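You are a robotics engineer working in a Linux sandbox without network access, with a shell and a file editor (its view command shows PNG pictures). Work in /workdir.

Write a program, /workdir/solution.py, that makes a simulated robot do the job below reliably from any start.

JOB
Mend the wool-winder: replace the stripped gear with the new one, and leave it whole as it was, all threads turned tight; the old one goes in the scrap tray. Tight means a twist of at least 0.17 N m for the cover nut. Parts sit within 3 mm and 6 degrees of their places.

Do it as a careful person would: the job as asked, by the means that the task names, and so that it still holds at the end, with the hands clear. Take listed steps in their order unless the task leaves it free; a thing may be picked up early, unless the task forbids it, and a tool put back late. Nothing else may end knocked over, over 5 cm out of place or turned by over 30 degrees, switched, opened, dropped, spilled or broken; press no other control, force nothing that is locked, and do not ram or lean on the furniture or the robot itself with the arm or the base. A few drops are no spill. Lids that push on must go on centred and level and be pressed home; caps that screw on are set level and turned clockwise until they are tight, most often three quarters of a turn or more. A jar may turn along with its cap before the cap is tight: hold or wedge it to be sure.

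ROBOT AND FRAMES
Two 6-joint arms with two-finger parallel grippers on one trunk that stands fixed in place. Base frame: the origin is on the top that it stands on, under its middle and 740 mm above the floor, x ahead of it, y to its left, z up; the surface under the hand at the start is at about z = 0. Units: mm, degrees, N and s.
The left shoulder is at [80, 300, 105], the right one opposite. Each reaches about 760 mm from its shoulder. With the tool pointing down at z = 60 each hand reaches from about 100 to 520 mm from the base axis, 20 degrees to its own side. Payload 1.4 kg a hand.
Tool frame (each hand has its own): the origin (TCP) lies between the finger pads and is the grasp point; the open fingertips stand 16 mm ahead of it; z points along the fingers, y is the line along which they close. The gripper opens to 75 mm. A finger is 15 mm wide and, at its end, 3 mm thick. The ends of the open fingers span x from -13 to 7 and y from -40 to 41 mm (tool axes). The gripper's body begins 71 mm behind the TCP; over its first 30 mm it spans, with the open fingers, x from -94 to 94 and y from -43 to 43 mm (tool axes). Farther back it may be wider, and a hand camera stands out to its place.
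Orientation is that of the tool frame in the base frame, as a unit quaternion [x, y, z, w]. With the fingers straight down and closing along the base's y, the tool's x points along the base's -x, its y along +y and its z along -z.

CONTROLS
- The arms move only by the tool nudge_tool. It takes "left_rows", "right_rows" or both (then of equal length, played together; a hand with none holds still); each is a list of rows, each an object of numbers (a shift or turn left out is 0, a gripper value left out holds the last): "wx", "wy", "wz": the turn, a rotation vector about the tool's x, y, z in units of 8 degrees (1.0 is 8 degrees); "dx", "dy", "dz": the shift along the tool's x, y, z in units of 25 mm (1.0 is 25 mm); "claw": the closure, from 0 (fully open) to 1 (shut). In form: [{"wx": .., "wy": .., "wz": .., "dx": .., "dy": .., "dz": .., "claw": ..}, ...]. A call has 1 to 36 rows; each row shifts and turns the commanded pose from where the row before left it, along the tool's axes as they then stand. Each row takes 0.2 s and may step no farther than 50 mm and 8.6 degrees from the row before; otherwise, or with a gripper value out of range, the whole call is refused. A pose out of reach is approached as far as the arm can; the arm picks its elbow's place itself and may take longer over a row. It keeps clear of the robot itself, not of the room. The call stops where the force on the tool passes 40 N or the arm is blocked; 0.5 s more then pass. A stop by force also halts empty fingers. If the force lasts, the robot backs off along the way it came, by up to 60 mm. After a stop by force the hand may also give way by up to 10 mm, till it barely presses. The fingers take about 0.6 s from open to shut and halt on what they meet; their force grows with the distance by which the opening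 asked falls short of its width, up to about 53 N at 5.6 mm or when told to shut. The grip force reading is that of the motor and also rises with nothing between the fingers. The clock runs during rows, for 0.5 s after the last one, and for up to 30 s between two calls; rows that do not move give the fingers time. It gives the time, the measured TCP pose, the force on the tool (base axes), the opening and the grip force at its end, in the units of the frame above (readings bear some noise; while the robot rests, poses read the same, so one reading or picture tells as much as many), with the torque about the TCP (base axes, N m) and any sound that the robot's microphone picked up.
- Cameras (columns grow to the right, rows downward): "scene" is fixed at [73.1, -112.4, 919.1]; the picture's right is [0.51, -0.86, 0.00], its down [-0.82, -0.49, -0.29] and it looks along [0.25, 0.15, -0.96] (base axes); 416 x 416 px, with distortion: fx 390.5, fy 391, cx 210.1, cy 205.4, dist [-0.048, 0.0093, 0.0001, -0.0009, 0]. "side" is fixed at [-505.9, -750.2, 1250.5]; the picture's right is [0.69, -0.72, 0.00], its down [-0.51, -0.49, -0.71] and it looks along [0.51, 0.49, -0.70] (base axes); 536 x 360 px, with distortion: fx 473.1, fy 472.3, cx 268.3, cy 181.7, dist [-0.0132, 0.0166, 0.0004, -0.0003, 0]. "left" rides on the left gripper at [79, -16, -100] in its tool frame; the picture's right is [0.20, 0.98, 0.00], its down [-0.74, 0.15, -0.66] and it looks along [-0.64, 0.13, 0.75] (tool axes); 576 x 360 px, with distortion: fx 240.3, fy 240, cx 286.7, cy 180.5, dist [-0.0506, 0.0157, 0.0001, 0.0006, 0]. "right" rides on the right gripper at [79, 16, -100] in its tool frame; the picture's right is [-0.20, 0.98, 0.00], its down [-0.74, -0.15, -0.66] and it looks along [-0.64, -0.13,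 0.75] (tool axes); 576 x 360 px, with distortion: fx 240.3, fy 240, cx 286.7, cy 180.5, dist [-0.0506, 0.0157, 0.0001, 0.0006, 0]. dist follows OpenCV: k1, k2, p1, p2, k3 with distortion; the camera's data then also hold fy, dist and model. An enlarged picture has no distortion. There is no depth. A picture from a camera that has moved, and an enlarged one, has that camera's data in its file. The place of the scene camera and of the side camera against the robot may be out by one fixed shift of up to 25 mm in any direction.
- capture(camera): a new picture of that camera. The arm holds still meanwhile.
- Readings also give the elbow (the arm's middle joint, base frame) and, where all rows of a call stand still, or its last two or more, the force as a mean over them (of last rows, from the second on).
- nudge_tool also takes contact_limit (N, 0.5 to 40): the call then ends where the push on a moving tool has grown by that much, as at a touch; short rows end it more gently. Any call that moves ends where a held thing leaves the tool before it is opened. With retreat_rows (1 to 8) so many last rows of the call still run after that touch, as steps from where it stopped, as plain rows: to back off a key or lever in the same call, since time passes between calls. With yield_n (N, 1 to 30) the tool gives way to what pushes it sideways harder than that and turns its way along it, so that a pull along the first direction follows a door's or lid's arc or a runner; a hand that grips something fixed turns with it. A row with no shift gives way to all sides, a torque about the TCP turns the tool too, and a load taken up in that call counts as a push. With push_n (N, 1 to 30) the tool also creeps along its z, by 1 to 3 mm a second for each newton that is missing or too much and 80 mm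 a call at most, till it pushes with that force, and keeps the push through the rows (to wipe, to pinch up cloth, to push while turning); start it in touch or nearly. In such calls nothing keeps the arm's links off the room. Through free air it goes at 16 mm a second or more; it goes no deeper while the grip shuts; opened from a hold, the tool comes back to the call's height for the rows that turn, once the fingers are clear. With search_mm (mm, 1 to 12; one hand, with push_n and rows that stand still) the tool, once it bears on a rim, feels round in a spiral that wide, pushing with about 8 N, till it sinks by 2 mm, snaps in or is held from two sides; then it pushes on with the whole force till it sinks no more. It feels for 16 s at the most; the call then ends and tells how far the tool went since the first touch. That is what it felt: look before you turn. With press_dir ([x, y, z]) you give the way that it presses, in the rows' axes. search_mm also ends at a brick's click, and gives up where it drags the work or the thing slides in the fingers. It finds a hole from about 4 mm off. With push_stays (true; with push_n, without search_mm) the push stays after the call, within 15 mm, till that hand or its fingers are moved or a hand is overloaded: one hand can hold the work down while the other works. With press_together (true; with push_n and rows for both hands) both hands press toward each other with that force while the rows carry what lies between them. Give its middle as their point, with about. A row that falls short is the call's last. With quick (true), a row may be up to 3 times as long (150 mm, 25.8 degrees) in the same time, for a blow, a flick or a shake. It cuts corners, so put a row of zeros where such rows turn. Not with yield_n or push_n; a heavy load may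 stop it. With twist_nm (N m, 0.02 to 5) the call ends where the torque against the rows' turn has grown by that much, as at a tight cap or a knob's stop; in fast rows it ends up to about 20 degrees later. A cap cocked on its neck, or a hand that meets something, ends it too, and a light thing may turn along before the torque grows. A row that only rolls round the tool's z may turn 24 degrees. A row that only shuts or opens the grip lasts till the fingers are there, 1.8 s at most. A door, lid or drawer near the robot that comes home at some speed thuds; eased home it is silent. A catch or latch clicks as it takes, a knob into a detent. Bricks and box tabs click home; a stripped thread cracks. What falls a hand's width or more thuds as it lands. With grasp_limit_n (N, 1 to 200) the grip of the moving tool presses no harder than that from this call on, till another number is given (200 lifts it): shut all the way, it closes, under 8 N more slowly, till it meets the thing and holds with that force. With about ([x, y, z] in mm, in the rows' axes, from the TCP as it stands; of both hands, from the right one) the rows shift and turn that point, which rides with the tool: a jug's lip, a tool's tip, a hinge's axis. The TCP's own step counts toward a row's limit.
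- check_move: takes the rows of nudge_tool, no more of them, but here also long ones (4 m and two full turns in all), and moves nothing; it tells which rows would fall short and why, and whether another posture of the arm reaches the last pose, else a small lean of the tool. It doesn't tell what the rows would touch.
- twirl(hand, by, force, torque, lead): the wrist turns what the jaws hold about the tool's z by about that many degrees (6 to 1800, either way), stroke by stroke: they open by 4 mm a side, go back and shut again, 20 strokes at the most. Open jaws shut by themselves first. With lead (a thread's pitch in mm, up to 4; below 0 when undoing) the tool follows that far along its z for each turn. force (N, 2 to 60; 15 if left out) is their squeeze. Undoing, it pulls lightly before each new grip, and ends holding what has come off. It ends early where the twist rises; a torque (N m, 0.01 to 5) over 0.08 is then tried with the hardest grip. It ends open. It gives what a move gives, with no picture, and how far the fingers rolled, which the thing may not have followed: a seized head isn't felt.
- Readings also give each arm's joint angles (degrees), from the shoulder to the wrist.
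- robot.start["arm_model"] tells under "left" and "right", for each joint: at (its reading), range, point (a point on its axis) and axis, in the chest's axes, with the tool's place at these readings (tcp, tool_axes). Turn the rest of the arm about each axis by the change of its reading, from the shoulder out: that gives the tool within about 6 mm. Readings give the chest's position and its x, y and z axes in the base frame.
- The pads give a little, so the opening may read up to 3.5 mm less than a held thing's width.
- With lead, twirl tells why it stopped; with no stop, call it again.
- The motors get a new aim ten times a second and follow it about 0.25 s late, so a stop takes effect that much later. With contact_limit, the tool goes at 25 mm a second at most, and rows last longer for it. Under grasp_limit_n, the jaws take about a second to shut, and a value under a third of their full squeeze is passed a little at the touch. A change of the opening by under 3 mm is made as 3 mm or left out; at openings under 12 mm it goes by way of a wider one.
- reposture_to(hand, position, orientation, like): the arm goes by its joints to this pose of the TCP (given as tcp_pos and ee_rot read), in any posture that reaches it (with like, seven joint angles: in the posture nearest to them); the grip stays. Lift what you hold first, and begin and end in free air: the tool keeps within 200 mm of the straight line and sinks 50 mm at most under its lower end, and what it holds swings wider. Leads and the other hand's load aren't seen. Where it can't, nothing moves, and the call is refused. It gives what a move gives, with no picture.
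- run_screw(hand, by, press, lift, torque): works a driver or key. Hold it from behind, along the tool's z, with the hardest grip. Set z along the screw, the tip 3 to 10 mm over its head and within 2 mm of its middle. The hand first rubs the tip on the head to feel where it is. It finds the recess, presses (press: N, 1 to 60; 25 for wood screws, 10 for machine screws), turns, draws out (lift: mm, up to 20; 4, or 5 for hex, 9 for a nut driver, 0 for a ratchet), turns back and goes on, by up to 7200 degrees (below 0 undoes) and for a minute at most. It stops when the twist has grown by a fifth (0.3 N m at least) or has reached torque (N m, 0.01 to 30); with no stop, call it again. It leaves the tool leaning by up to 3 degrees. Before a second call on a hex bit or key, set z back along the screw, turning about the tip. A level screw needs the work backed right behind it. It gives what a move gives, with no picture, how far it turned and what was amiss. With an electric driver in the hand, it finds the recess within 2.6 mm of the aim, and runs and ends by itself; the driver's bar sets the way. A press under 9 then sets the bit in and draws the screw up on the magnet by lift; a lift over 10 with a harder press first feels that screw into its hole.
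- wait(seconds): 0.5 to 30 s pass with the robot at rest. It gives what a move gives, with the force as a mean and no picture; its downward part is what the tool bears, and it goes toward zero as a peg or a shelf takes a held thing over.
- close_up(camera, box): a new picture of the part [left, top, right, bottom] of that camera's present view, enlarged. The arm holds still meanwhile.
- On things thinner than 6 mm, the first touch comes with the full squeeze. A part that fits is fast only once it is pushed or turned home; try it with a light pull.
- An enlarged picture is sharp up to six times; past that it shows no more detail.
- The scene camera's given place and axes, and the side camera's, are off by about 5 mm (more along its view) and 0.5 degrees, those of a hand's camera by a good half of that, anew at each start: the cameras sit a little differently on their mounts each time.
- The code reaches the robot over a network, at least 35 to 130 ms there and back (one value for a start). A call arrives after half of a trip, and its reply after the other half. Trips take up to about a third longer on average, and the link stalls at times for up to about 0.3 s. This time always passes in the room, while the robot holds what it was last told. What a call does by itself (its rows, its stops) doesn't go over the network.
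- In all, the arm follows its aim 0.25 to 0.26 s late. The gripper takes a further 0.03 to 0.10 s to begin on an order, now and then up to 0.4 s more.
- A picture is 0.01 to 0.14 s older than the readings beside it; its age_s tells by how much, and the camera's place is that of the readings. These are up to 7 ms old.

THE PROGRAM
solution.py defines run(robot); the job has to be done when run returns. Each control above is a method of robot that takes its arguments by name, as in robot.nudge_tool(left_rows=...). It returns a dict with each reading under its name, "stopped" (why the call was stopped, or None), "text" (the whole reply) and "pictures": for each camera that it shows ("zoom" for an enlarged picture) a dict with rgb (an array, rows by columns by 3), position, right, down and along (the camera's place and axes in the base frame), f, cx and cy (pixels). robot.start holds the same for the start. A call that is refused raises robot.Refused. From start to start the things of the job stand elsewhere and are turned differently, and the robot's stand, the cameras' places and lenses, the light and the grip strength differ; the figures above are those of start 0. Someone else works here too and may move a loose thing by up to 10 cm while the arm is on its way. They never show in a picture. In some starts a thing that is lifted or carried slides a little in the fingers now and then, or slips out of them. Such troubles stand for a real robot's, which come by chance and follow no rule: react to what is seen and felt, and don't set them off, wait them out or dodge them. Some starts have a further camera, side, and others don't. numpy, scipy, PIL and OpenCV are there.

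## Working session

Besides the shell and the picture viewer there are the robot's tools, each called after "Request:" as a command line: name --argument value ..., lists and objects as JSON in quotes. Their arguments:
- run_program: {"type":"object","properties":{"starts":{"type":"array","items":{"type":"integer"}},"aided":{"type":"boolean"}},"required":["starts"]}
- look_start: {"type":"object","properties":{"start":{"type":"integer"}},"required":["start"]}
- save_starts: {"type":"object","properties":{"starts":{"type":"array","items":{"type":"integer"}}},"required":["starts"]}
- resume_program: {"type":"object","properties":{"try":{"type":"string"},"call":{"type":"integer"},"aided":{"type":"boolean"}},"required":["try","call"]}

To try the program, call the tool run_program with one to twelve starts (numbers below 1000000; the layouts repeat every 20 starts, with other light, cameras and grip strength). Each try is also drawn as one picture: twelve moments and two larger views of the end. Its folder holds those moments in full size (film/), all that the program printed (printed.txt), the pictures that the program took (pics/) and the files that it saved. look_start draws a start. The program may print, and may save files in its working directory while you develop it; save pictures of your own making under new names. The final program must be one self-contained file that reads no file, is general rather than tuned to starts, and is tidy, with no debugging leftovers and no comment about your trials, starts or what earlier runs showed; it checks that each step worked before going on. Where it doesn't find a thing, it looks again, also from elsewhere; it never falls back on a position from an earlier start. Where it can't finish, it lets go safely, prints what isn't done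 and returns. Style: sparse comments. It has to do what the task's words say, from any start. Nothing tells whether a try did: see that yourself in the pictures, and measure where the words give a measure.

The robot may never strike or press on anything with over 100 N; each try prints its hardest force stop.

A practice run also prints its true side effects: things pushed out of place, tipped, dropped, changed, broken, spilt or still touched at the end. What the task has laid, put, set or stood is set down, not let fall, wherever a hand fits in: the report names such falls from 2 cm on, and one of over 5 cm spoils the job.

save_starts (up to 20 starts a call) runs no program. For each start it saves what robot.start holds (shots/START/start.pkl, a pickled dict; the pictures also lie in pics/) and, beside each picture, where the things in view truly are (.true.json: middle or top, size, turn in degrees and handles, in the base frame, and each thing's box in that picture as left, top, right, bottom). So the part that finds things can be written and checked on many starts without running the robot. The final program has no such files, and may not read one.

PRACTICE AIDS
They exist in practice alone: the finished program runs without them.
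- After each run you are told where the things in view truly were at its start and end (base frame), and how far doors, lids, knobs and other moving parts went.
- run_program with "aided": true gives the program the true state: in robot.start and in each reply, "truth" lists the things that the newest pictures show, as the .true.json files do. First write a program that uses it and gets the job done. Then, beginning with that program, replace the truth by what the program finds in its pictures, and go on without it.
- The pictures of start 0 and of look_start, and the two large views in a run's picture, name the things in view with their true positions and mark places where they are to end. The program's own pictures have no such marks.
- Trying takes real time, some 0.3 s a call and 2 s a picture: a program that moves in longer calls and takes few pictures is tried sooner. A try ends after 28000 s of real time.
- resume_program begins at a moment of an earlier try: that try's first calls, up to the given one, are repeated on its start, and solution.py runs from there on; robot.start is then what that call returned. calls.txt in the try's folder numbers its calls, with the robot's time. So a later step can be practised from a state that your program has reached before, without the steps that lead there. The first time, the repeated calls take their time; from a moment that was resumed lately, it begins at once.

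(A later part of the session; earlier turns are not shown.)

View /workdir/pics/m.png

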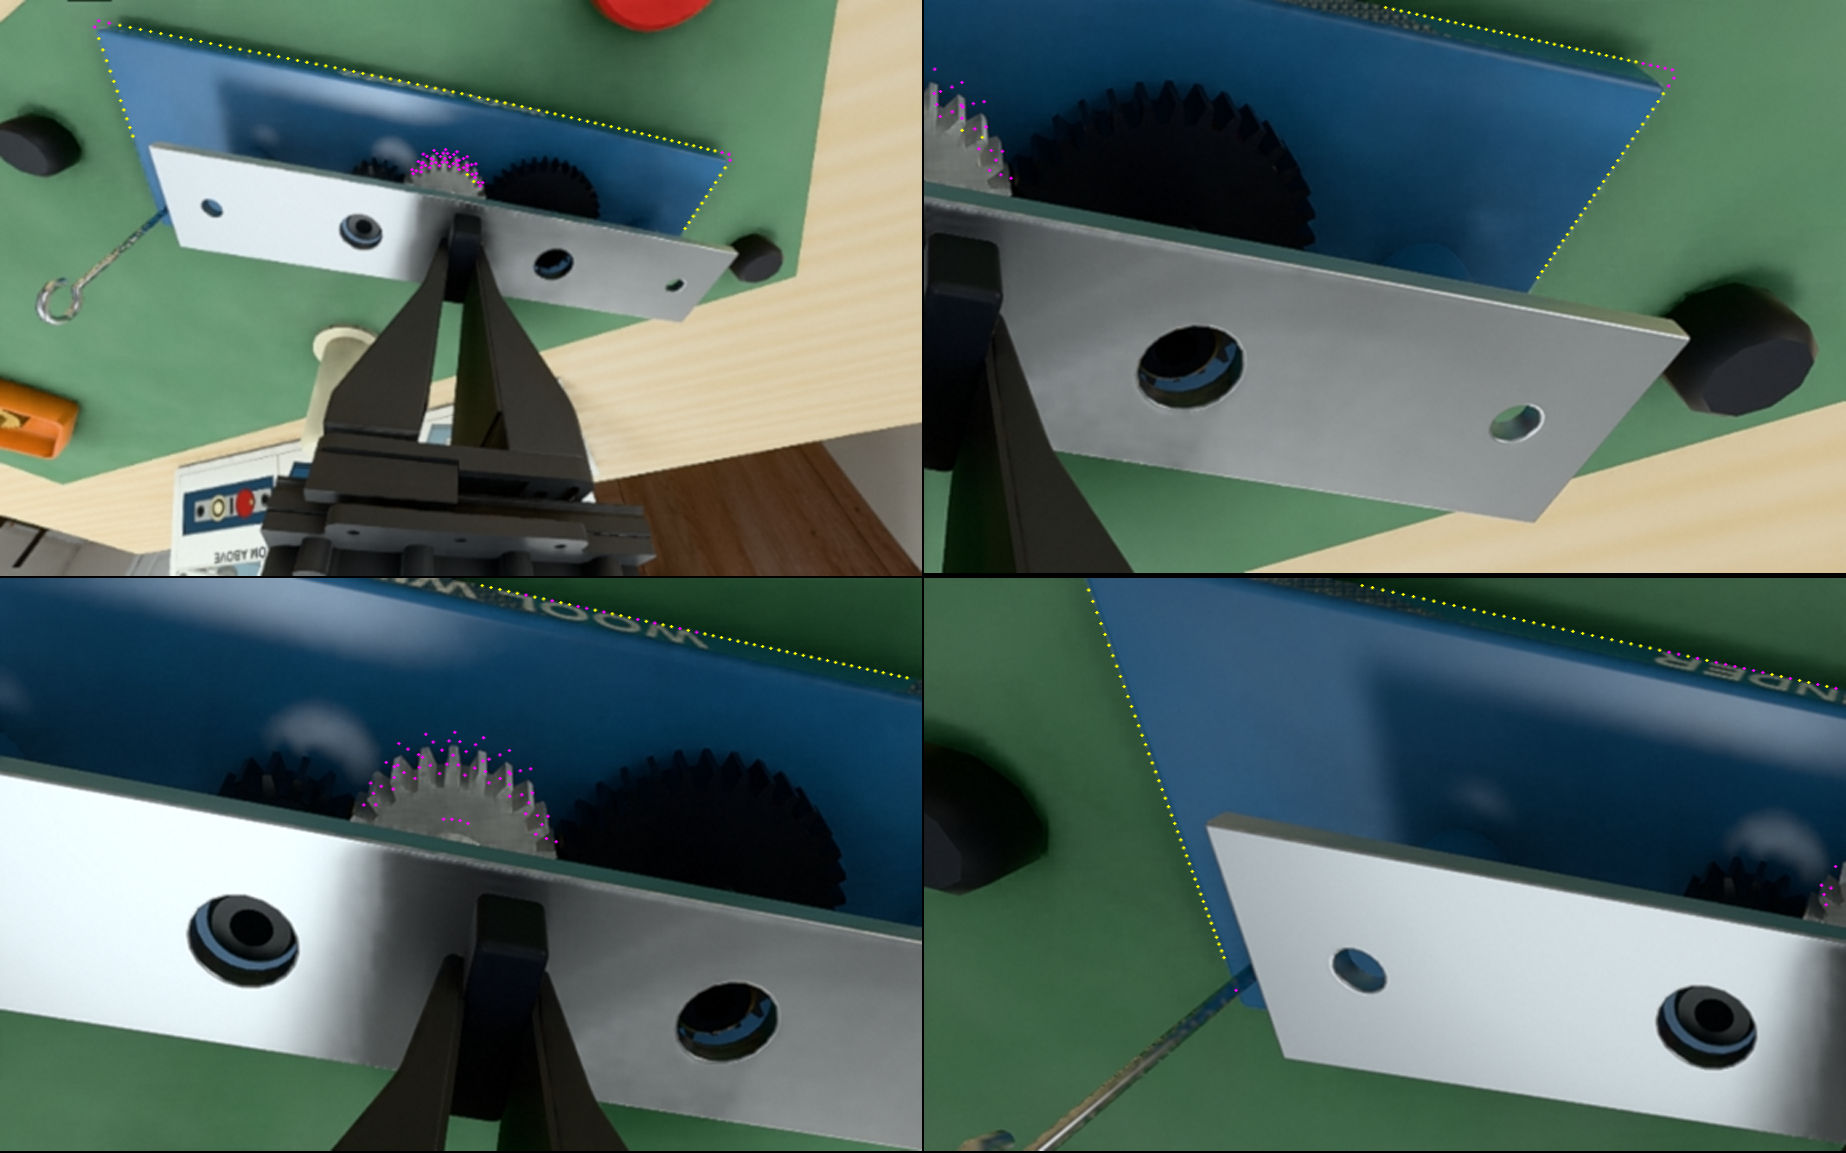

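```bash
cd /workdir; ls; wc -l src/*; cat build.sh
```

```text
build.sh
exp
mont.py
pics
runs
shots
show.sh
solution.py
src
start0
    74 src/a_head.py
   163 src/b_shapes.py
    64 src/c_model.py
   218 src/d_fit.py
    12 src/d_marks.py
    70 src/d_outline.py
   124 src/e_arm.py
   193 src/f_hand.py
   216 src/g_bench.py
   323 src/h_handling.py
   217 src/h_seeking.py
   394 src/i_job.py
  2068 total
#!/bin/bash
# build.sh            -> final solution.py ;  build.sh exp/x.py -> dev build
cd /workdir
if [ -z "$1" ]; then cat src/[a-z]_*.py | grep -Ev '^\s*(say|record|checkpoint|tell|keep_fit|keep_sheets)\(' | python3 -c "import sys; print(sys.stdin.read().rstrip())" > solution.py
else cat src/[a-z]_*.py exp/harness.py "$@" > solution.py; fi
python3 -m py_compile solution.py && rm -rf __pycache__
```

```bash
cd /workdir; cat src/a_head.py src/b_shapes.py src/c_model.py
```

```text
from functools import lru_cache
from itertools import product

import cv2
import numpy as np
from scipy.spatial import ConvexHull
from scipy.spatial.transform import Rotation

inv = np.linalg.inv
norm = np.linalg.norm


# ---------------------------------------------------------------- frames

def frame(p=(0, 0, 0), R=None):
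    T = np.eye(4)
    T[:3, 3] = p
    if R is not None:
        T[:3, :3] = R
    return T


def turn(degrees):
    return Rotation.from_rotvec(np.array(degrees, float), degrees=True).as_matrix()


def turn_of(R):
    return Rotation.from_matrix(R[:3, :3]).as_rotvec(degrees=True)


def flat(x, y, z=0.0, yaw=0.0):
    return frame((x, y, z), turn((0, 0, yaw)))


def raised(T, dz):
    return frame((0, 0, dz)) @ T


def backed(T, mm):
    return T @ frame((0, 0, -mm))


def yaw_of(T):
    return float(np.degrees(np.arctan2(T[1, 0] - T[0, 1], T[0, 0] + T[1, 1])))


def tilt_of(T):
    return float(np.degrees(np.arccos(np.clip(T[2, 2], -1, 1))))


def twist(v):
    return frame(v[:3], turn(v[3:]))


def untwist(T):
    return np.r_[T[:3, 3], turn_of(T)]


def put(T, points):
    return np.asarray(points, float) @ T[:3, :3].T + T[:3, 3]


def wrap(angle, period=360.0):
    return (angle + period / 2) % period - period / 2


def unit(v):
    return v / np.maximum(norm(v, axis=-1, keepdims=True), 1e-9)


def ramp(value, low, high):
    return np.clip((value - low) / (high - low), 0, 1)


# ---------------------------------------------------------------- solids
# edges() gives rows of: point, tangent, outward normal, 1 on the outline (0.5 if vague), edge number.

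def planes_of(points):
    return np.unique(np.round(ConvexHull(points).equations, 4), axis=0)


def skin_of(solids, spacing=5.0):
    """Points spread over the solids' surfaces."""
    found = []
    for chunk in [chunk for solid in solids for chunk in solid.chunks]:
        for a, b, c in chunk[ConvexHull(chunk).simplices]:
            n = int(max(norm(b - a), norm(c - a), norm(c - b)) / spacing) + 1
            u, v = np.nonzero(np.add.outer(range(n + 1), range(n + 1)) <= n)
            found.append(a + np.outer(u / n, b - a) + np.outer(v / n, c - a))
    points = np.vstack(found)
    points = points[np.argsort(-points[:, 2], kind='stable')]
    return points[np.unique(np.round(points / spacing * 1.3), axis=0, return_index=True)[1]]


def gap_to(hulls, points):
    """The least distance of the points from convex solids, each given by its planes."""
    return min((points @ planes[:, :3].T + planes[:, 3]).max(1).min(initial=99.0) for planes in hulls)


def edge_rows(P, tangent, out, outline, number):
    n = len(P)
    return np.c_[P, np.broadcast_to(tangent, (n, 3)), np.broadcast_to(out, (n, 3)),
                 np.broadcast_to(outline, n), np.full(n, number)]


class Hull:
    """A convex solid. Its outline counts, save along its lowest face, where it is cut from a larger one."""

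    def __init__(self, points, look=None):
        self.points, self.look = np.array(points, float), look
        self.chunks, self.pieces = [self.points], [planes_of(self.points)]

    def edges(self, eye, step):
        hull, rows = ConvexHull(self.points), [np.zeros((0, 11))]
        facing = hull.equations[:, :3] @ eye + hull.equations[:, 3] > 0
        for face in np.flatnonzero(facing):
            for k, other in enumerate(hull.neighbors[face]):
                i, j = np.sort(np.delete(hull.simplices[face], k))
                a, b = self.points[i], self.points[j]
                cut = max(a[2], b[2]) == self.points[:, 2].min()
                count = 0 if facing[other] or cut else int(np.ceil(norm(b - a) / step))
                share = (np.arange(count)[:, None] + 0.5) / max(count, 1)
                rows.append(edge_rows(a + share * (b - a), unit(b - a),
                                      unit(hull.equations[face, :3] + hull.equations[other, :3]), 1, 50 * i + j))
        return np.vstack(rows)


class Block(Hull):
    """A box. The sides of a shiny one mirror what is near, so only the edges of its top count."""

    def __init__(self, low, high, look, rounding=0.0, shiny=False):
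        self.low, self.high = np.array(low, float), np.array(high, float)
        self.rounding, self.shiny = rounding, shiny
        super().__init__([(x, y, z) for x in (low[0], high[0]) for y in (low[1], high[1])
                          for z in (low[2], high[2])], look)

    def edges(self, eye, step):
        middle, half = (self.low + self.high) / 2, (self.high - self.low) / 2 - self.rounding
        axes, rows = np.eye(3), [np.zeros((0, 11))]
        for number, (a, i, j) in enumerate((a, i, j) for a in range(3) for i in (-1, 1) for j in (-1, 1)):
            n1, n2 = i * axes[(a + 1) % 3], j * axes[(a + 2) % 3]
            start = middle + (n1 + n2) * half
            facing = int(n1 @ (eye - start) > self.rounding) + int(n2 @ (eye - start) > self.rounding)
            count = int(2 * (half[a] - 0.5) / step)
            if facing and count and (not self.shiny or (n1 + n2)[2] > 0):
                out = unit(n1 + n2)
                if facing == 1:
                    across = unit(np.cross(axes[a], eye - start))
                    out = across * np.sign(across @ out)
                along = ((np.arange(count) + 0.5) * 2 / count - 1) * (half[a] - 0.5)
                P = start + self.rounding * out + along[:, None] * axes[a]
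                rows.append(edge_rows(P, axes[a], (n1 + n2) * (1, 1, 0) if self.shiny and facing == 2 else out,
                                      1 if facing == 1 else 0.5 * self.shiny, number))
        return np.vstack(rows)


class Lathe:
    """A turned solid; its profile of (radius, height) runs from the foot up. An inner one has no outline."""

    def __init__(self, profile, look, at=(0, 0), creases=True, inner=False):
        self.look, self.at, self.creases, self.outer = look, np.array([at[0], at[1], 0.0]), creases, not inner
        self.profile = np.array([(0, profile[0][1])] + list(profile) + [(0, profile[-1][1])], float)
        a = np.arange(20) * np.pi / 10
        rings = [np.c_[r * np.cos(a), r * np.sin(a), np.full(20, z)] + self.at for r, z in profile]
        self.points = np.vstack(rings)
        self.chunks = [np.vstack(pair) for pair in zip(rings, rings[1:]) if pair[1][0, 2] > pair[0][0, 2]]
        self.pieces = [planes_of(chunk) for chunk in self.chunks]

    def edges(self, eye, step):
        eye = eye - self.at
        run = unit(np.diff(self.profile, axis=0))
        normals = np.c_[run[:, 1], -run[:, 0]]
        rows, up = [np.zeros((0, 11))], np.array([0, 0, 1.0])
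        for i in range(1, len(self.profile) - 1):
            r, z = self.profile[i]
            a = np.linspace(0, 2 * np.pi, max(12, int(2 * np.pi * r / step)), endpoint=False)
            radial = np.c_[np.cos(a), np.sin(a), 0 * a]
            P = r * radial + z * up
            n1, n2 = (n[0] * radial + n[1] * up for n in normals[i - 1:i + 1])
            sight = unit(eye - P)
            f1, f2 = (n1 * sight).sum(1), (n2 * sight).sum(1)
            convex = run[i - 1, 0] * run[i, 1] - run[i - 1, 1] * run[i, 0] > 0
            outline = ((f1 > 0) != (f2 > 0)) & convex
            keep = outline | ((np.minimum(f1, f2) > 0.15) & (run[i - 1] @ run[i] < 0.85) & self.creases)
            rows.append(edge_rows(P[keep] + self.at, np.cross(up, radial[keep]), unit(n1 + n2)[keep],
                                  outline[keep] & self.outer, i))
            (r2, z2), (nr, nz) = self.profile[i + 1], normals[i]
            count = int((z2 - z) / step)
            cosine = (r - nz * (eye[2] - z) / nr) / max(norm(eye[:2]), 1e-6) if count > 0 else 2
            if abs(cosine) < 1:
                share = (np.arange(count)[:, None] + 0.5) / count
                for side in (-1, 1):
                    a = np.arctan2(eye[1], eye[0]) + side * np.arccos(cosine)
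                    radial = np.array([np.cos(a), np.sin(a), 0])
                    low, high = r * radial + z * up, r2 * radial + z2 * up
                    rows.append(edge_rows(low + share * (high - low) + self.at, unit(high - low),
                                          nr * radial + nz * up, self.outer, 100 + i))
        return np.vstack(rows)


class Teeth(Lathe):
    """A toothed disc with one tooth toward +x."""

    def __init__(self, count, root, tip, height, look):
        super().__init__([(tip, 0), (tip, height)], look)
        a = (np.arange(count)[:, None] + (-0.3, -0.12, 0.12, 0.3)).ravel() * 2 * np.pi / count
        self.corners = np.c_[np.cos(a), np.sin(a), 0 * a] * np.tile((root, tip, tip, root), count)[:, None]

    def edges(self, eye, step):
        following, up = np.roll(self.corners, -1, 0), np.array([0, 0, 1.0])
        P, along = (self.corners + following) / 2, unit(following - self.corners)
        out = np.cross(along, up)
        facing, near = (out * (eye - P)).sum(1) > 0, unit(P) @ unit(eye * (1, 1, 0))
        flank = facing & (near > 0.7)
        back, front = self.profile[[0, -1] if eye[2] > 0 else [-1, 0], 1]
        return np.vstack([edge_rows(P + front * up, along, out, ~facing & (near < 0), 0),
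                          edge_rows(P[flank] + back * up, along[flank], out[flank], 1, 1)])


def prism(sides, profile, look):
    a = np.arange(sides) * 2 * np.pi / sides
    return Hull(np.vstack([np.c_[r * np.cos(a), r * np.sin(a), np.full(sides, z)] for r, z in profile]), look)


def hidden(solid, eye, points, margin):
    """Which points lie behind the solid, grown by the margin, as seen from the eye."""
    result = np.zeros(len(points), bool)
    for planes in solid.pieces:
        at_eye = planes[:, :3] @ eye + planes[:, 3] - margin
        slope = (points - eye) @ planes[:, :3].T
        t = -at_eye / np.where(np.abs(slope) < 1e-9, 1e-9, slope)
        enter = np.where(slope < -1e-9, t, 0).max(1)
        leave = np.where(slope >= -1e-9, t, 1).min(1)
        result |= np.maximum(enter, 0) < np.minimum(leave, 1)
    return result


# ---------------------------------------------------------------- the things
# The winder's frame has x along the base toward the yarn guide and z up from the table.
# A part's own frame has its origin under its axis, at its foot.

BOARD_TOP, COVER_FOOT, NUT_FOOT, HUB_TOP, STUD_TOP, PIN_TOP = 6.0, 39.4, 44.4, 56.4, 54.5, 37.5
STUD_X, DRIVE_X, IDLER_X, SPINDLE_X, HANDLE_X = (-106.1, 76.0), -52.1, -7.15, 22.85, 1.0
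PITCH, THREAD, TIGHT = 1.0, 6.7, 0.17

BASE = [Block((-129.8, -42.4, 6), (129.8, 42.4, 19.65), 'blue', shiny=True),
        Lathe([(1.8, 20), (1.8, 82)], None, (122, 30.5)),
        Hull([(x, 30 + 8.2 * np.cos(a), 89 + 8.2 * np.sin(a)) for x in (120, 124) for a in np.arange(12) * np.pi / 6]),
        Lathe([(28.3, 20), (28.3, 30)], None, (DRIVE_X, 0)), Lathe([(13.2, 20), (13.2, 30)], None, (SPINDLE_X, 0)),
        Lathe([(3, 20), (3, PIN_TOP - 1), (2, PIN_TOP)], 'metal', (IDLER_X, 0), False)]
BASE += [Lathe(profile, look, (x, 0), False) for x in (DRIVE_X, SPINDLE_X) for profile, look in (
    ([(9, 30), (9, 37.5)], None), ([(6.95, 38), (6.95, HUB_TOP - 1), (6, HUB_TOP)], 'dark'))]
BASE += [Lathe(profile, look, (x, 0), False) for x in STUD_X for profile, look in (
    ([(8, 20), (8, 38)], None), ([(8, 39.5), (8, 39.6)], 'metal'),
    ([(2.85, 39.6), (2.85, STUD_TOP - 1), (2, STUD_TOP)], 'metal'))]
COVER = [Block((-106.95, -19.9, 0), (106.95, 19.9, 5), 'metal', shiny=True),
         Block((-3.7, -15.8, 5), (5.7, 15.8, 19), 'black', 1.0)]
NUT = [prism(10, [(10.3, 0), (12.5, 2.6), (12.5, 15), (10.4, 18)], 'black')]
WHEEL = [Lathe([(26, 0), (27, 1), (27, 12), (25, 14)], 'red'),
         Lathe([(5.2, 14), (5.2, 36), (4, 37.6)], 'wood', (-18, 0), False)]
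CONE = [Lathe([(25, 0), (25, 4.2), (17.1, 4.2), (13.75, 71.5), (11, 76)], 'cream')]
OLD_GEAR, NEW_GEAR = ([Teeth(24, 16.1, 19.2, 10, look),
                       Lathe([(8, 10), (8, 17.2), (7.2, 18), (3.3, 18), (3.3, 17)], look, inner=True)]
                      for look in ('yellow', 'white'))
TRAY = [Block((-50, -42.5, 0), (50, 42.5, 4), 'orange')]
TRAY += [Block((x, -42.5, 4), (x + 3, 42.5, 22), 'orange') for x in (-50, 47)]
TRAY += [Block((-50, y, 4), (50, y + 3, 22), 'orange') for y in (-42.5, 39.5)]
LEAFLET = np.array([(x, 155 + 0.33 * z, z) for x in range(-420, 421, 20) for z in range(0, 270, 15)], float)


def finger_slices(width, cuts):
    """cuts: along the tool's z, the span in x and the thickness."""
    return [Hull([(x, side * (width / 2 + y), z) for z, x0, x1, thick in pair for x in (x0, x1) for y in (0, thick)])
            for side in (-1, 1) for pair in zip(cuts, cuts[1:])]


@lru_cache(None)
def finger_solids(width):
    return finger_slices(width, [(16, -9, 6, 3), (-25, -32, 9, 12), (-55, -60, 11, 28), (-75, -90, 12, 28)]) + [
        Block((-90, -70, -80), (14, 70, -70), None)]


@lru_cache(None)
def hand_solids(width):
    cuts = [(16, -6, 7, 3), (-20, -34, 9, 11), (-40, -55, 10, 20), (-53, -92, 11, 28), (-72, -92, 12, 28)]
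    return finger_slices(width, cuts) + [Block((-95, -48, -95), (12, 48, -71), None),
                                         Block((-100, -38, -215), (-8, 38, -95), None),
                                         Block((-8, -34, -135), (100, 34, -82), None)]


@lru_cache(None)
def hand_skin(width):
    return skin_of(hand_solids(width), 12)


def fingertips(width):
    cuts = [(16, -3.9, 5.9, 0.2, 2.25), (14.5, -4.5, 6.5, -0.3, 2.75), (0, -18.7, 6.5, 0, 5.3)]
    return [(Hull([(x, side * (width / 2 + y), z) for z, x0, x1, y0, y1 in cuts for x in (x0, x1) for y in (y0, y1)],
                  'dark'), np.eye(4)) for side in (-1, 1)]
```

```bash
cd /workdir; cat src/d_fit.py src/d_marks.py src/d_outline.py
```

```text
# ---------------------------------------------------------------- pictures

class View:
    def __init__(self, picture):
        self.rgb = np.asarray(picture['rgb'])
        self.f, self.cx, self.cy = picture['f'], picture['cx'], picture['cy']
        self.fy = picture.get('fy', self.f)
        self.dist = np.array(picture.get('dist', np.zeros(5)), float)
        axes = np.c_[picture['right'], picture['down'], picture['along']]
        self.T = frame(picture['position'], Rotation.from_matrix(axes).as_matrix())
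        self.size = np.array(self.rgb.shape[1::-1])
        self.smooth = cv2.GaussianBlur(self.rgb.astype(np.float32), (0, 0), 0.7)

    def project(self, P):
        z = np.maximum(P[..., 2], 1.0)
        x, y = P[..., 0] / z, P[..., 1] / z
        k1, k2, p1, p2, k3 = self.dist
        r = np.minimum(x * x + y * y, 4.0)
        g = 1 + r * (k1 + r * (k2 + r * k3))
        return np.stack([self.cx + self.f * (x * g + 2 * p1 * x * y + p2 * (r + 2 * x * x)),
                         self.cy + self.fy * (y * g + p1 * (r + 2 * y * y) + 2 * p2 * x * y)], -1)

    def rays(self, uv):
        K = np.array([[self.f, 0, self.cx], [0, self.fy, self.cy], [0, 0, 1]])
        xy = cv2.undistortPoints(np.array(uv, float).reshape(-1, 1, 2), K, self.dist)[:, 0]
        return np.c_[xy, np.ones(len(xy))]

    def inside(self, uv, margin=0):
        return ((uv >= margin) & (uv <= self.size - 1 - margin)).all(-1)

    def sample(self, uv):
        uv = uv.astype(np.float32)
        return cv2.remap(self.smooth, uv[..., 0], uv[..., 1], cv2.INTER_LINEAR, borderMode=cv2.BORDER_REPLICATE)


def likeness(look, rgb):
    """How far a colour is that of a material, from 0 to 1."""
    r, g, b = (rgb[..., i] + 8.0 for i in range(3))
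    if look == 'blue':
        return ramp(b / g, 0.9, 1.1) * ramp(b / r, 1.15, 1.45)
    if look == 'green':
        return ramp(g / r, 1.05, 1.2) * ramp(g / b, 1.03, 1.15)
    if look == 'red':
        return ramp(r / g, 1.5, 2.2) * ramp((r + 2 * b) / g, 3.1, 3.6)
    if look == 'orange':
        return ramp(r / g, 1.3, 1.55) * ramp(g / b, 1.15, 1.4) * ramp(r, 80, 120)
    if look == 'yellow':
        return ramp(g / b, 1.5, 2.0) * ramp(r / g, 1.0, 1.15) * ramp(r / g, 1.9, 1.6)
    if look == 'cream':
        return ramp(r / b, 1.03, 1.15) * ramp(r / g, 0.85, 0.97) * ramp(r / g, 1.4, 1.25) * ramp(g, 50, 90)
    if look == 'wood':
        return ramp(r / b, 1.25, 1.5) * ramp(r / g, 1.05, 1.15) * ramp(r / g, 1.9, 1.6)
    if look == 'white':
        return ramp(r / g, 0.8, 0.93) * ramp(r / b, 1.6, 1.35) * ramp(r / b, 0.75, 0.9) * ramp(g, 70, 120)
    brightest = np.maximum(np.maximum(r, g), b)
    if look == 'metal':
        return ramp(brightest / np.minimum(np.minimum(r, g), b), 1.6, 1.25)
    high, low = {'dark': (190, 140), 'black': (120, 60)}[look]
    return ramp(brightest, high, low) * (1 - likeness('green', rgb) * ramp(g, 40, 70))


def visible_edges(view, T, solids, screens, spacing=5.0):
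    """Edge points that the view shows. solids: (solid, pose in the body); screens: (solid, pose in the camera)."""
    pixel = norm(put(T, np.mean([put(S, s.points).mean(0) for s, S in solids], 0))) / view.f
    everything = [(s, T @ S) for s, S in solids] + list(screens)
    found = [np.zeros((0, 12))]
    for k, (solid, S) in enumerate(solids):
        if solid.look is None:
            continue
        rows = solid.edges(inv(T @ S)[:3, 3], spacing * pixel)
        P = put(T @ S, rows[:, :3])
        keep = view.inside(view.project(P), 4) & (P[:, 2] > 20)
        rows, P = rows[keep], P[keep]
        for j, (other, O) in enumerate(everything):
            back = inv(O)
            if j == k and len(solid.pieces) == 1:
                continue
            if j < len(solids):
                margin, near = (-0.15, 0.0) if j == k else (0.2 + pixel, 2.0 + 3 * pixel)
            else:
                margin, near = 1.0 + 2 * pixel, 0.0
            keep = ~hidden(other, back[:3, 3], put(back, P - near * unit(P)), margin)
            rows, P = rows[keep], P[keep]
        found.append(np.c_[put(S, rows[:, :3]), rows[:, 3:6] @ S[:3, :3].T, rows[:, 6:9] @ S[:3, :3].T,
                           rows[:, 9:], np.full(len(rows), k)])
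    return np.vstack(found)


class Probe:
    """The edges that a picture shows near those of a model: up to three candidates for each model point."""

    def __init__(self, view, T, rows, looks, reach):
        self.view, self.rows = view, rows
        P = put(T, rows[:, :3])
        self.uv = view.project(P)
        along = unit(view.project(P + 0.1 * rows[:, 3:6] @ T[:3, :3].T) - self.uv)
        self.normal = np.c_[along[:, 1], -along[:, 0]]
        outward = view.project(P + 0.1 * rows[:, 6:9] @ T[:3, :3].T) - self.uv
        self.normal *= np.where((self.normal * outward).sum(1) < 0, -1, 1)[:, None]
        self.pixel = P[:, 2] / view.f
        half = int(np.clip(reach / np.median(self.pixel), 3, 60)) + 3
        steps = np.arange(-2 * half, 2 * half + 1) / 2
        line = self.uv[:, None] + steps[:, None] * self.normal[:, None]
        colour = sum(view.sample(line + shift * along[:, None]) for shift in (-1.5, 0, 1.5)) / 3
        slope = norm(colour[:, 2:] - colour[:, :-2], axis=2)[:, 3:-3]
        inner, outer = colour[:, :-8], colour[:, 8:]
        contrast = slope / (0.25 * (inner + outer).mean(2) + 25)
        fitting = np.zeros_like(slope)
        for look in set(looks):
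            mine = looks == look
            a, b = likeness(look, inner[mine]), likeness(look, outer[mine])
            fitting[mine] = np.where(rows[mine, 9:10] > 0, a * (1 - 0.8 * b), 0.3 * a * b)
        score = ramp(contrast, 0.03, 0.2) * (0.05 + fitting) * view.inside(line[:, 4:-4], 2)
        before, here, after = slope[:, :-2], slope[:, 1:-1], slope[:, 2:]
        score = np.where((here > before) & (here >= after), score[:, 1:-1], 0)
        offset = steps[5:-5] + 0.25 * np.clip((before - after) / np.minimum(before - 2 * here + after, -1e-6), -1, 1)
        best = np.argsort(-score, axis=1)[:, :3]
        self.score, self.offset = np.take_along_axis(score, best, 1), np.take_along_axis(offset, best, 1)

    def shift(self, T):
        return ((self.view.project(put(T, self.rows[:, :3])) - self.uv) * self.normal).sum(1)

    def weigh(self, T, spread):
        """Each point's distance from its likeliest edges, the trust in them and its spread, all in pixels."""
        sigma = np.maximum(np.hypot(spread, 0.5 * (self.rows[:, 9] == 0.5)) / self.pixel, 0.6)
        gaps = self.offset - self.shift(T)[:, None]
        weights = self.score * np.exp(-0.5 * (gaps / sigma[:, None]) ** 2)
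        total = weights.sum(1)
        return (weights * gaps).sum(1) / (total + 1e-9), total / (total + 0.1), sigma


class Fit:
    """The pose, in the camera's frame, at which a body's edges meet those in the views.

    The guess is trusted by sigma (mm, degrees), in the body's axes and about the given centre.
    """

    def __init__(self, views, solids, guess, sigma, screens=(), centre=(0, 0, 0), reaches=(8, 3, 1.2)):
        looks = np.array([str(s.look) for s, _ in solids])
        pivot, prior = frame(centre), np.diag(1 / np.array(sigma, float) ** 2)
        self.x, self.T, self.info, self.probes = np.zeros(6), guess, prior, []

        def pose(x):
            return guess @ pivot @ twist(x) @ inv(pivot)

        for reach in reaches:
            self.probes = []
            for view in views:
                rows = visible_edges(view, self.T, solids, screens)
                if len(rows) > 3:
                    self.probes.append(Probe(view, self.T, rows, looks[rows[:, 11].astype(int)], reach))
            for spread in reach * np.geomspace(0.6, 0.17, 7):
                self.info, pull = prior.copy(), -prior @ self.x
                nudged = [pose(self.x + 0.01 * e) for e in np.eye(6)]
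                for probe in self.probes:
                    gap, trust, sigma_px = probe.weigh(self.T, spread)
                    J = (np.array([probe.shift(T) for T in nudged]).T - probe.shift(self.T)[:, None]) / 0.01
                    weighted = J.T * (0.3 * trust / sigma_px ** 2)
                    self.info += weighted @ J
                    pull += weighted @ gap
                self.x += np.linalg.solve(self.info, pull)
                self.T = pose(self.x)
        self.trust = np.concatenate([[]] + [p.weigh(self.T, 0.3)[1] for p in self.probes])
        rows = np.vstack([np.zeros((0, 12))] + [p.rows for p in self.probes])
        self.outline, self.solid = rows[:, 9] > 0, rows[:, 11]
        self.count = int(self.outline.sum())
        self.match = min(self.match_of(self.outline), self.match_of(np.abs(rows[:, 3]) < 0.99))

    def match_of(self, chosen):
        chosen = chosen & self.outline
        return float(self.trust[chosen].sum() / (chosen.sum() + 3))


def outline(half_x, half_y, z, count=40):
    a = np.linspace(0, 2 * np.pi, count, endpoint=False)
    round_ = np.c_[np.cos(a), np.sin(a)]
    return np.c_[round_ / np.abs(round_).max(1)[:, None] * (half_x, half_y), np.full(count, z)]


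def ring(radius, z, count=12):
    a = np.linspace(0, 2 * np.pi, count, endpoint=False)
    return np.c_[radius * np.cos(a), radius * np.sin(a), np.full(count, z)]


def colour_map(view, look, screens):
    """Where the view shows a material; what may be a known thing instead is left in doubt."""
    found = likeness(look, view.smooth)
    for solid, T in screens:
        P = put(T, solid.points)
        if solid.look in (None, look) and P[:, 2].min() > 5:
            cv2.fillConvexPoly(found, cv2.convexHull(np.int32(np.clip(view.project(P), -9999, 9999))), 0.3)
    return found


def search(view, camera, marks, z, middle, span, yaws, step, screens=()):
    """The level pose at which the colours best match the marks, (look, wanted or not, points), and how well."""
    back, maps = inv(camera), {look: colour_map(view, look, screens) for look, _, _ in marks}

    def best(middle, span, yaws, step):
        x, y = (np.arange(-(s // step), s // step + 1) * step + m for m, s in zip(middle, span))
        spots = np.c_[np.repeat(x, len(y)), np.tile(y, len(x)), np.full(len(x) * len(y), z)]
        scores = np.ones((len(yaws), len(spots)))
        for score, yaw in zip(scores, yaws):
            for look, wanted, points in marks:
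                uv = view.project(put(back, spots)[:, None] + points @ (back[:3, :3] @ turn((0, 0, yaw))).T)
                u, v = np.moveaxis(np.clip(np.round(uv), 0, view.size - 1).astype(int), 2, 0)
                score *= np.where(view.inside(uv), np.abs(maps[look][v, u] - (not wanted)), 0.4).mean(1)
        i, j = np.unravel_index(scores.argmax(), scores.shape)
        near = (scores >= 0.97 * scores[i, j]) & (norm(spots - spots[j], axis=1) < 3 * step)
        near &= np.abs(np.array(yaws) - yaws[i])[:, None] < 20
        return spots[np.nonzero(near)[1]].mean(0), np.array(yaws)[np.nonzero(near)[0]].mean(), scores[i, j]

    spot, yaw, _ = best(middle, span, yaws, step)
    fine = yaw + np.linspace(-1, 1, 9) * (yaws[1] - yaws[0]) if len(yaws) > 1 else yaws
    spot, yaw, score = best(spot[:2], (1.5 * step, 1.5 * step), fine, step / 3)
    return flat(*spot, yaw), float(score)


MARKS = {
    'board': [('green', True, outline(362, 132, 0, 80)), ('green', False, outline(378, 148, 0, 80))],
    'base': [('blue', True, outline(122, 34, 20)), ('green', False, outline(126, 39, 16)),
             ('blue', False, outline(138, 51, 12))],
    'winder': [('red', True, ring(20, 56) + (DRIVE_X, 0, 0))],
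    'tray': [('orange', True, np.vstack([outline(45, 37, 18, 24), ring(20, 4)])),
             ('orange', False, outline(58, 50, 18, 24))],
    'new gear': [('white', True, np.vstack([ring(12, 8), ring(8, 8)])), ('white', False, ring(25, 5)),
                 ('green', True, ring(27, 0))],
}


class Sheet:
    """A view, made coarse, in three layers: the likeness to a material and the edges by their direction."""

    def __init__(self, view, camera, colours, point, cell):
        self.view, self.back = view, inv(camera)
        scale = min(1, put(self.back, point)[2] / view.f / cell)
        size = np.maximum(np.round(view.size * scale), 8).astype(int)
        self.scale = size / view.size
        small, colours = (cv2.resize(layer, tuple(size), interpolation=cv2.INTER_AREA)
                          for layer in (view.smooth, colours))
        gx, gy = self.slopes(small)
        strength = (gx * gx + gy * gy).sum(2) + (0.06 * (small.mean(2) + 25)) ** 2
        self.layers = np.float32(np.dstack([colours - 0.3, (gx * gx - gy * gy).sum(2) / strength,
                                            2 * (gx * gy).sum(2) / strength]))

    @staticmethod
    def slopes(image):
        return cv2.Sobel(image, -1, 1, 0) / 8, cv2.Sobel(image, -1, 0, 1) / 8

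    def pixels(self, points):
        return np.clip((self.view.project(put(self.back, points)) + 0.5) * self.scale - 0.5, -150, 600)

    def scores(self, chunks, shifts):
        """How well the shape of these convex chunks is met at each shift in pixels."""
        corners = [self.pixels(chunk) for chunk in chunks]
        low, high = np.floor(np.vstack(corners).min(0)) - 4, np.ceil(np.vstack(corners).max(0)) + 5
        size = (high - low).astype(int)
        mask = np.zeros(4 * size[::-1], np.float32)
        for uv in corners:
            cv2.fillConvexPoly(mask, cv2.convexHull(np.int32(4 * (uv - low) + 2)), 1)
        mask = cv2.resize(mask, tuple(size), interpolation=cv2.INTER_AREA)
        band = cv2.dilate(mask, np.ones((5, 5))) - mask
        gx, gy = self.slopes(mask)
        weight = np.hypot(gx, gy) + 1e-6
        shape = np.dstack([mask / mask.sum() - band / band.sum(), (gx * gx - gy * gy) / weight / weight.sum(),
                           2 * gx * gy / weight / weight.sum()])
        first, last = shifts.min(0), shifts.max(0)
        window = cv2.warpAffine(self.layers, np.c_[np.eye(2), -low - first], tuple(size + last - first))
        met = cv2.dilate(cv2.matchTemplate(window, shape, cv2.TM_CCORR), np.ones((3, 3)))
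        return met[shifts[:, 1] - first[1], shifts[:, 0] - first[0]]


def attitudes(tilts, step, yaws=(0,)):
    found = []
    for tilt, yaw in product(tilts, yaws):
        for a in np.linspace(0, 2 * np.pi, int(360 * np.sin(np.radians(tilt)) / step) + 1, endpoint=False):
            found.append(turn(tilt * np.array([np.cos(a), np.sin(a), 0])) @ turn((0, 0, yaw)))
    return found


def match_shape(sheets, chunks, turns, middle, span, step, ground, most):
    """For each turn, how well a shape is met at best near the middle, and its pose there; the best first.

    Its lowest point is on the ground, or up to so much over it.
    """
    centre = (np.vstack(chunks).min(0) + np.vstack(chunks).max(0)) / 2
    spots = middle + np.array(list(product(*(np.arange(-(s // step), s // step + 1) * step for s in span))))
    shifts = [np.round(sheet.pixels(spots) - sheet.pixels(middle)).astype(int) for sheet in sheets]
    found = []
    for R in turns:
        turned = [(chunk - centre) @ R.T for chunk in chunks]
        air = spots[:, 2] + np.vstack(turned)[:, 2].min() - ground
        score = np.mean([sheet.scores([chunk + middle for chunk in turned], shift)
                         for sheet, shift in zip(sheets, shifts)], 0)
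        score -= 0.06 * ramp(air, 3, 7) + 0.03 * (np.maximum(air - most, 0) + np.maximum(-3 - air, 0))
        spot = spots[score > score.max() - 0.003].mean(0)
        found.append((float(score.max()), frame(spot - R @ centre, R), spot))
    return sorted(found, key=lambda item: -item[0])
```

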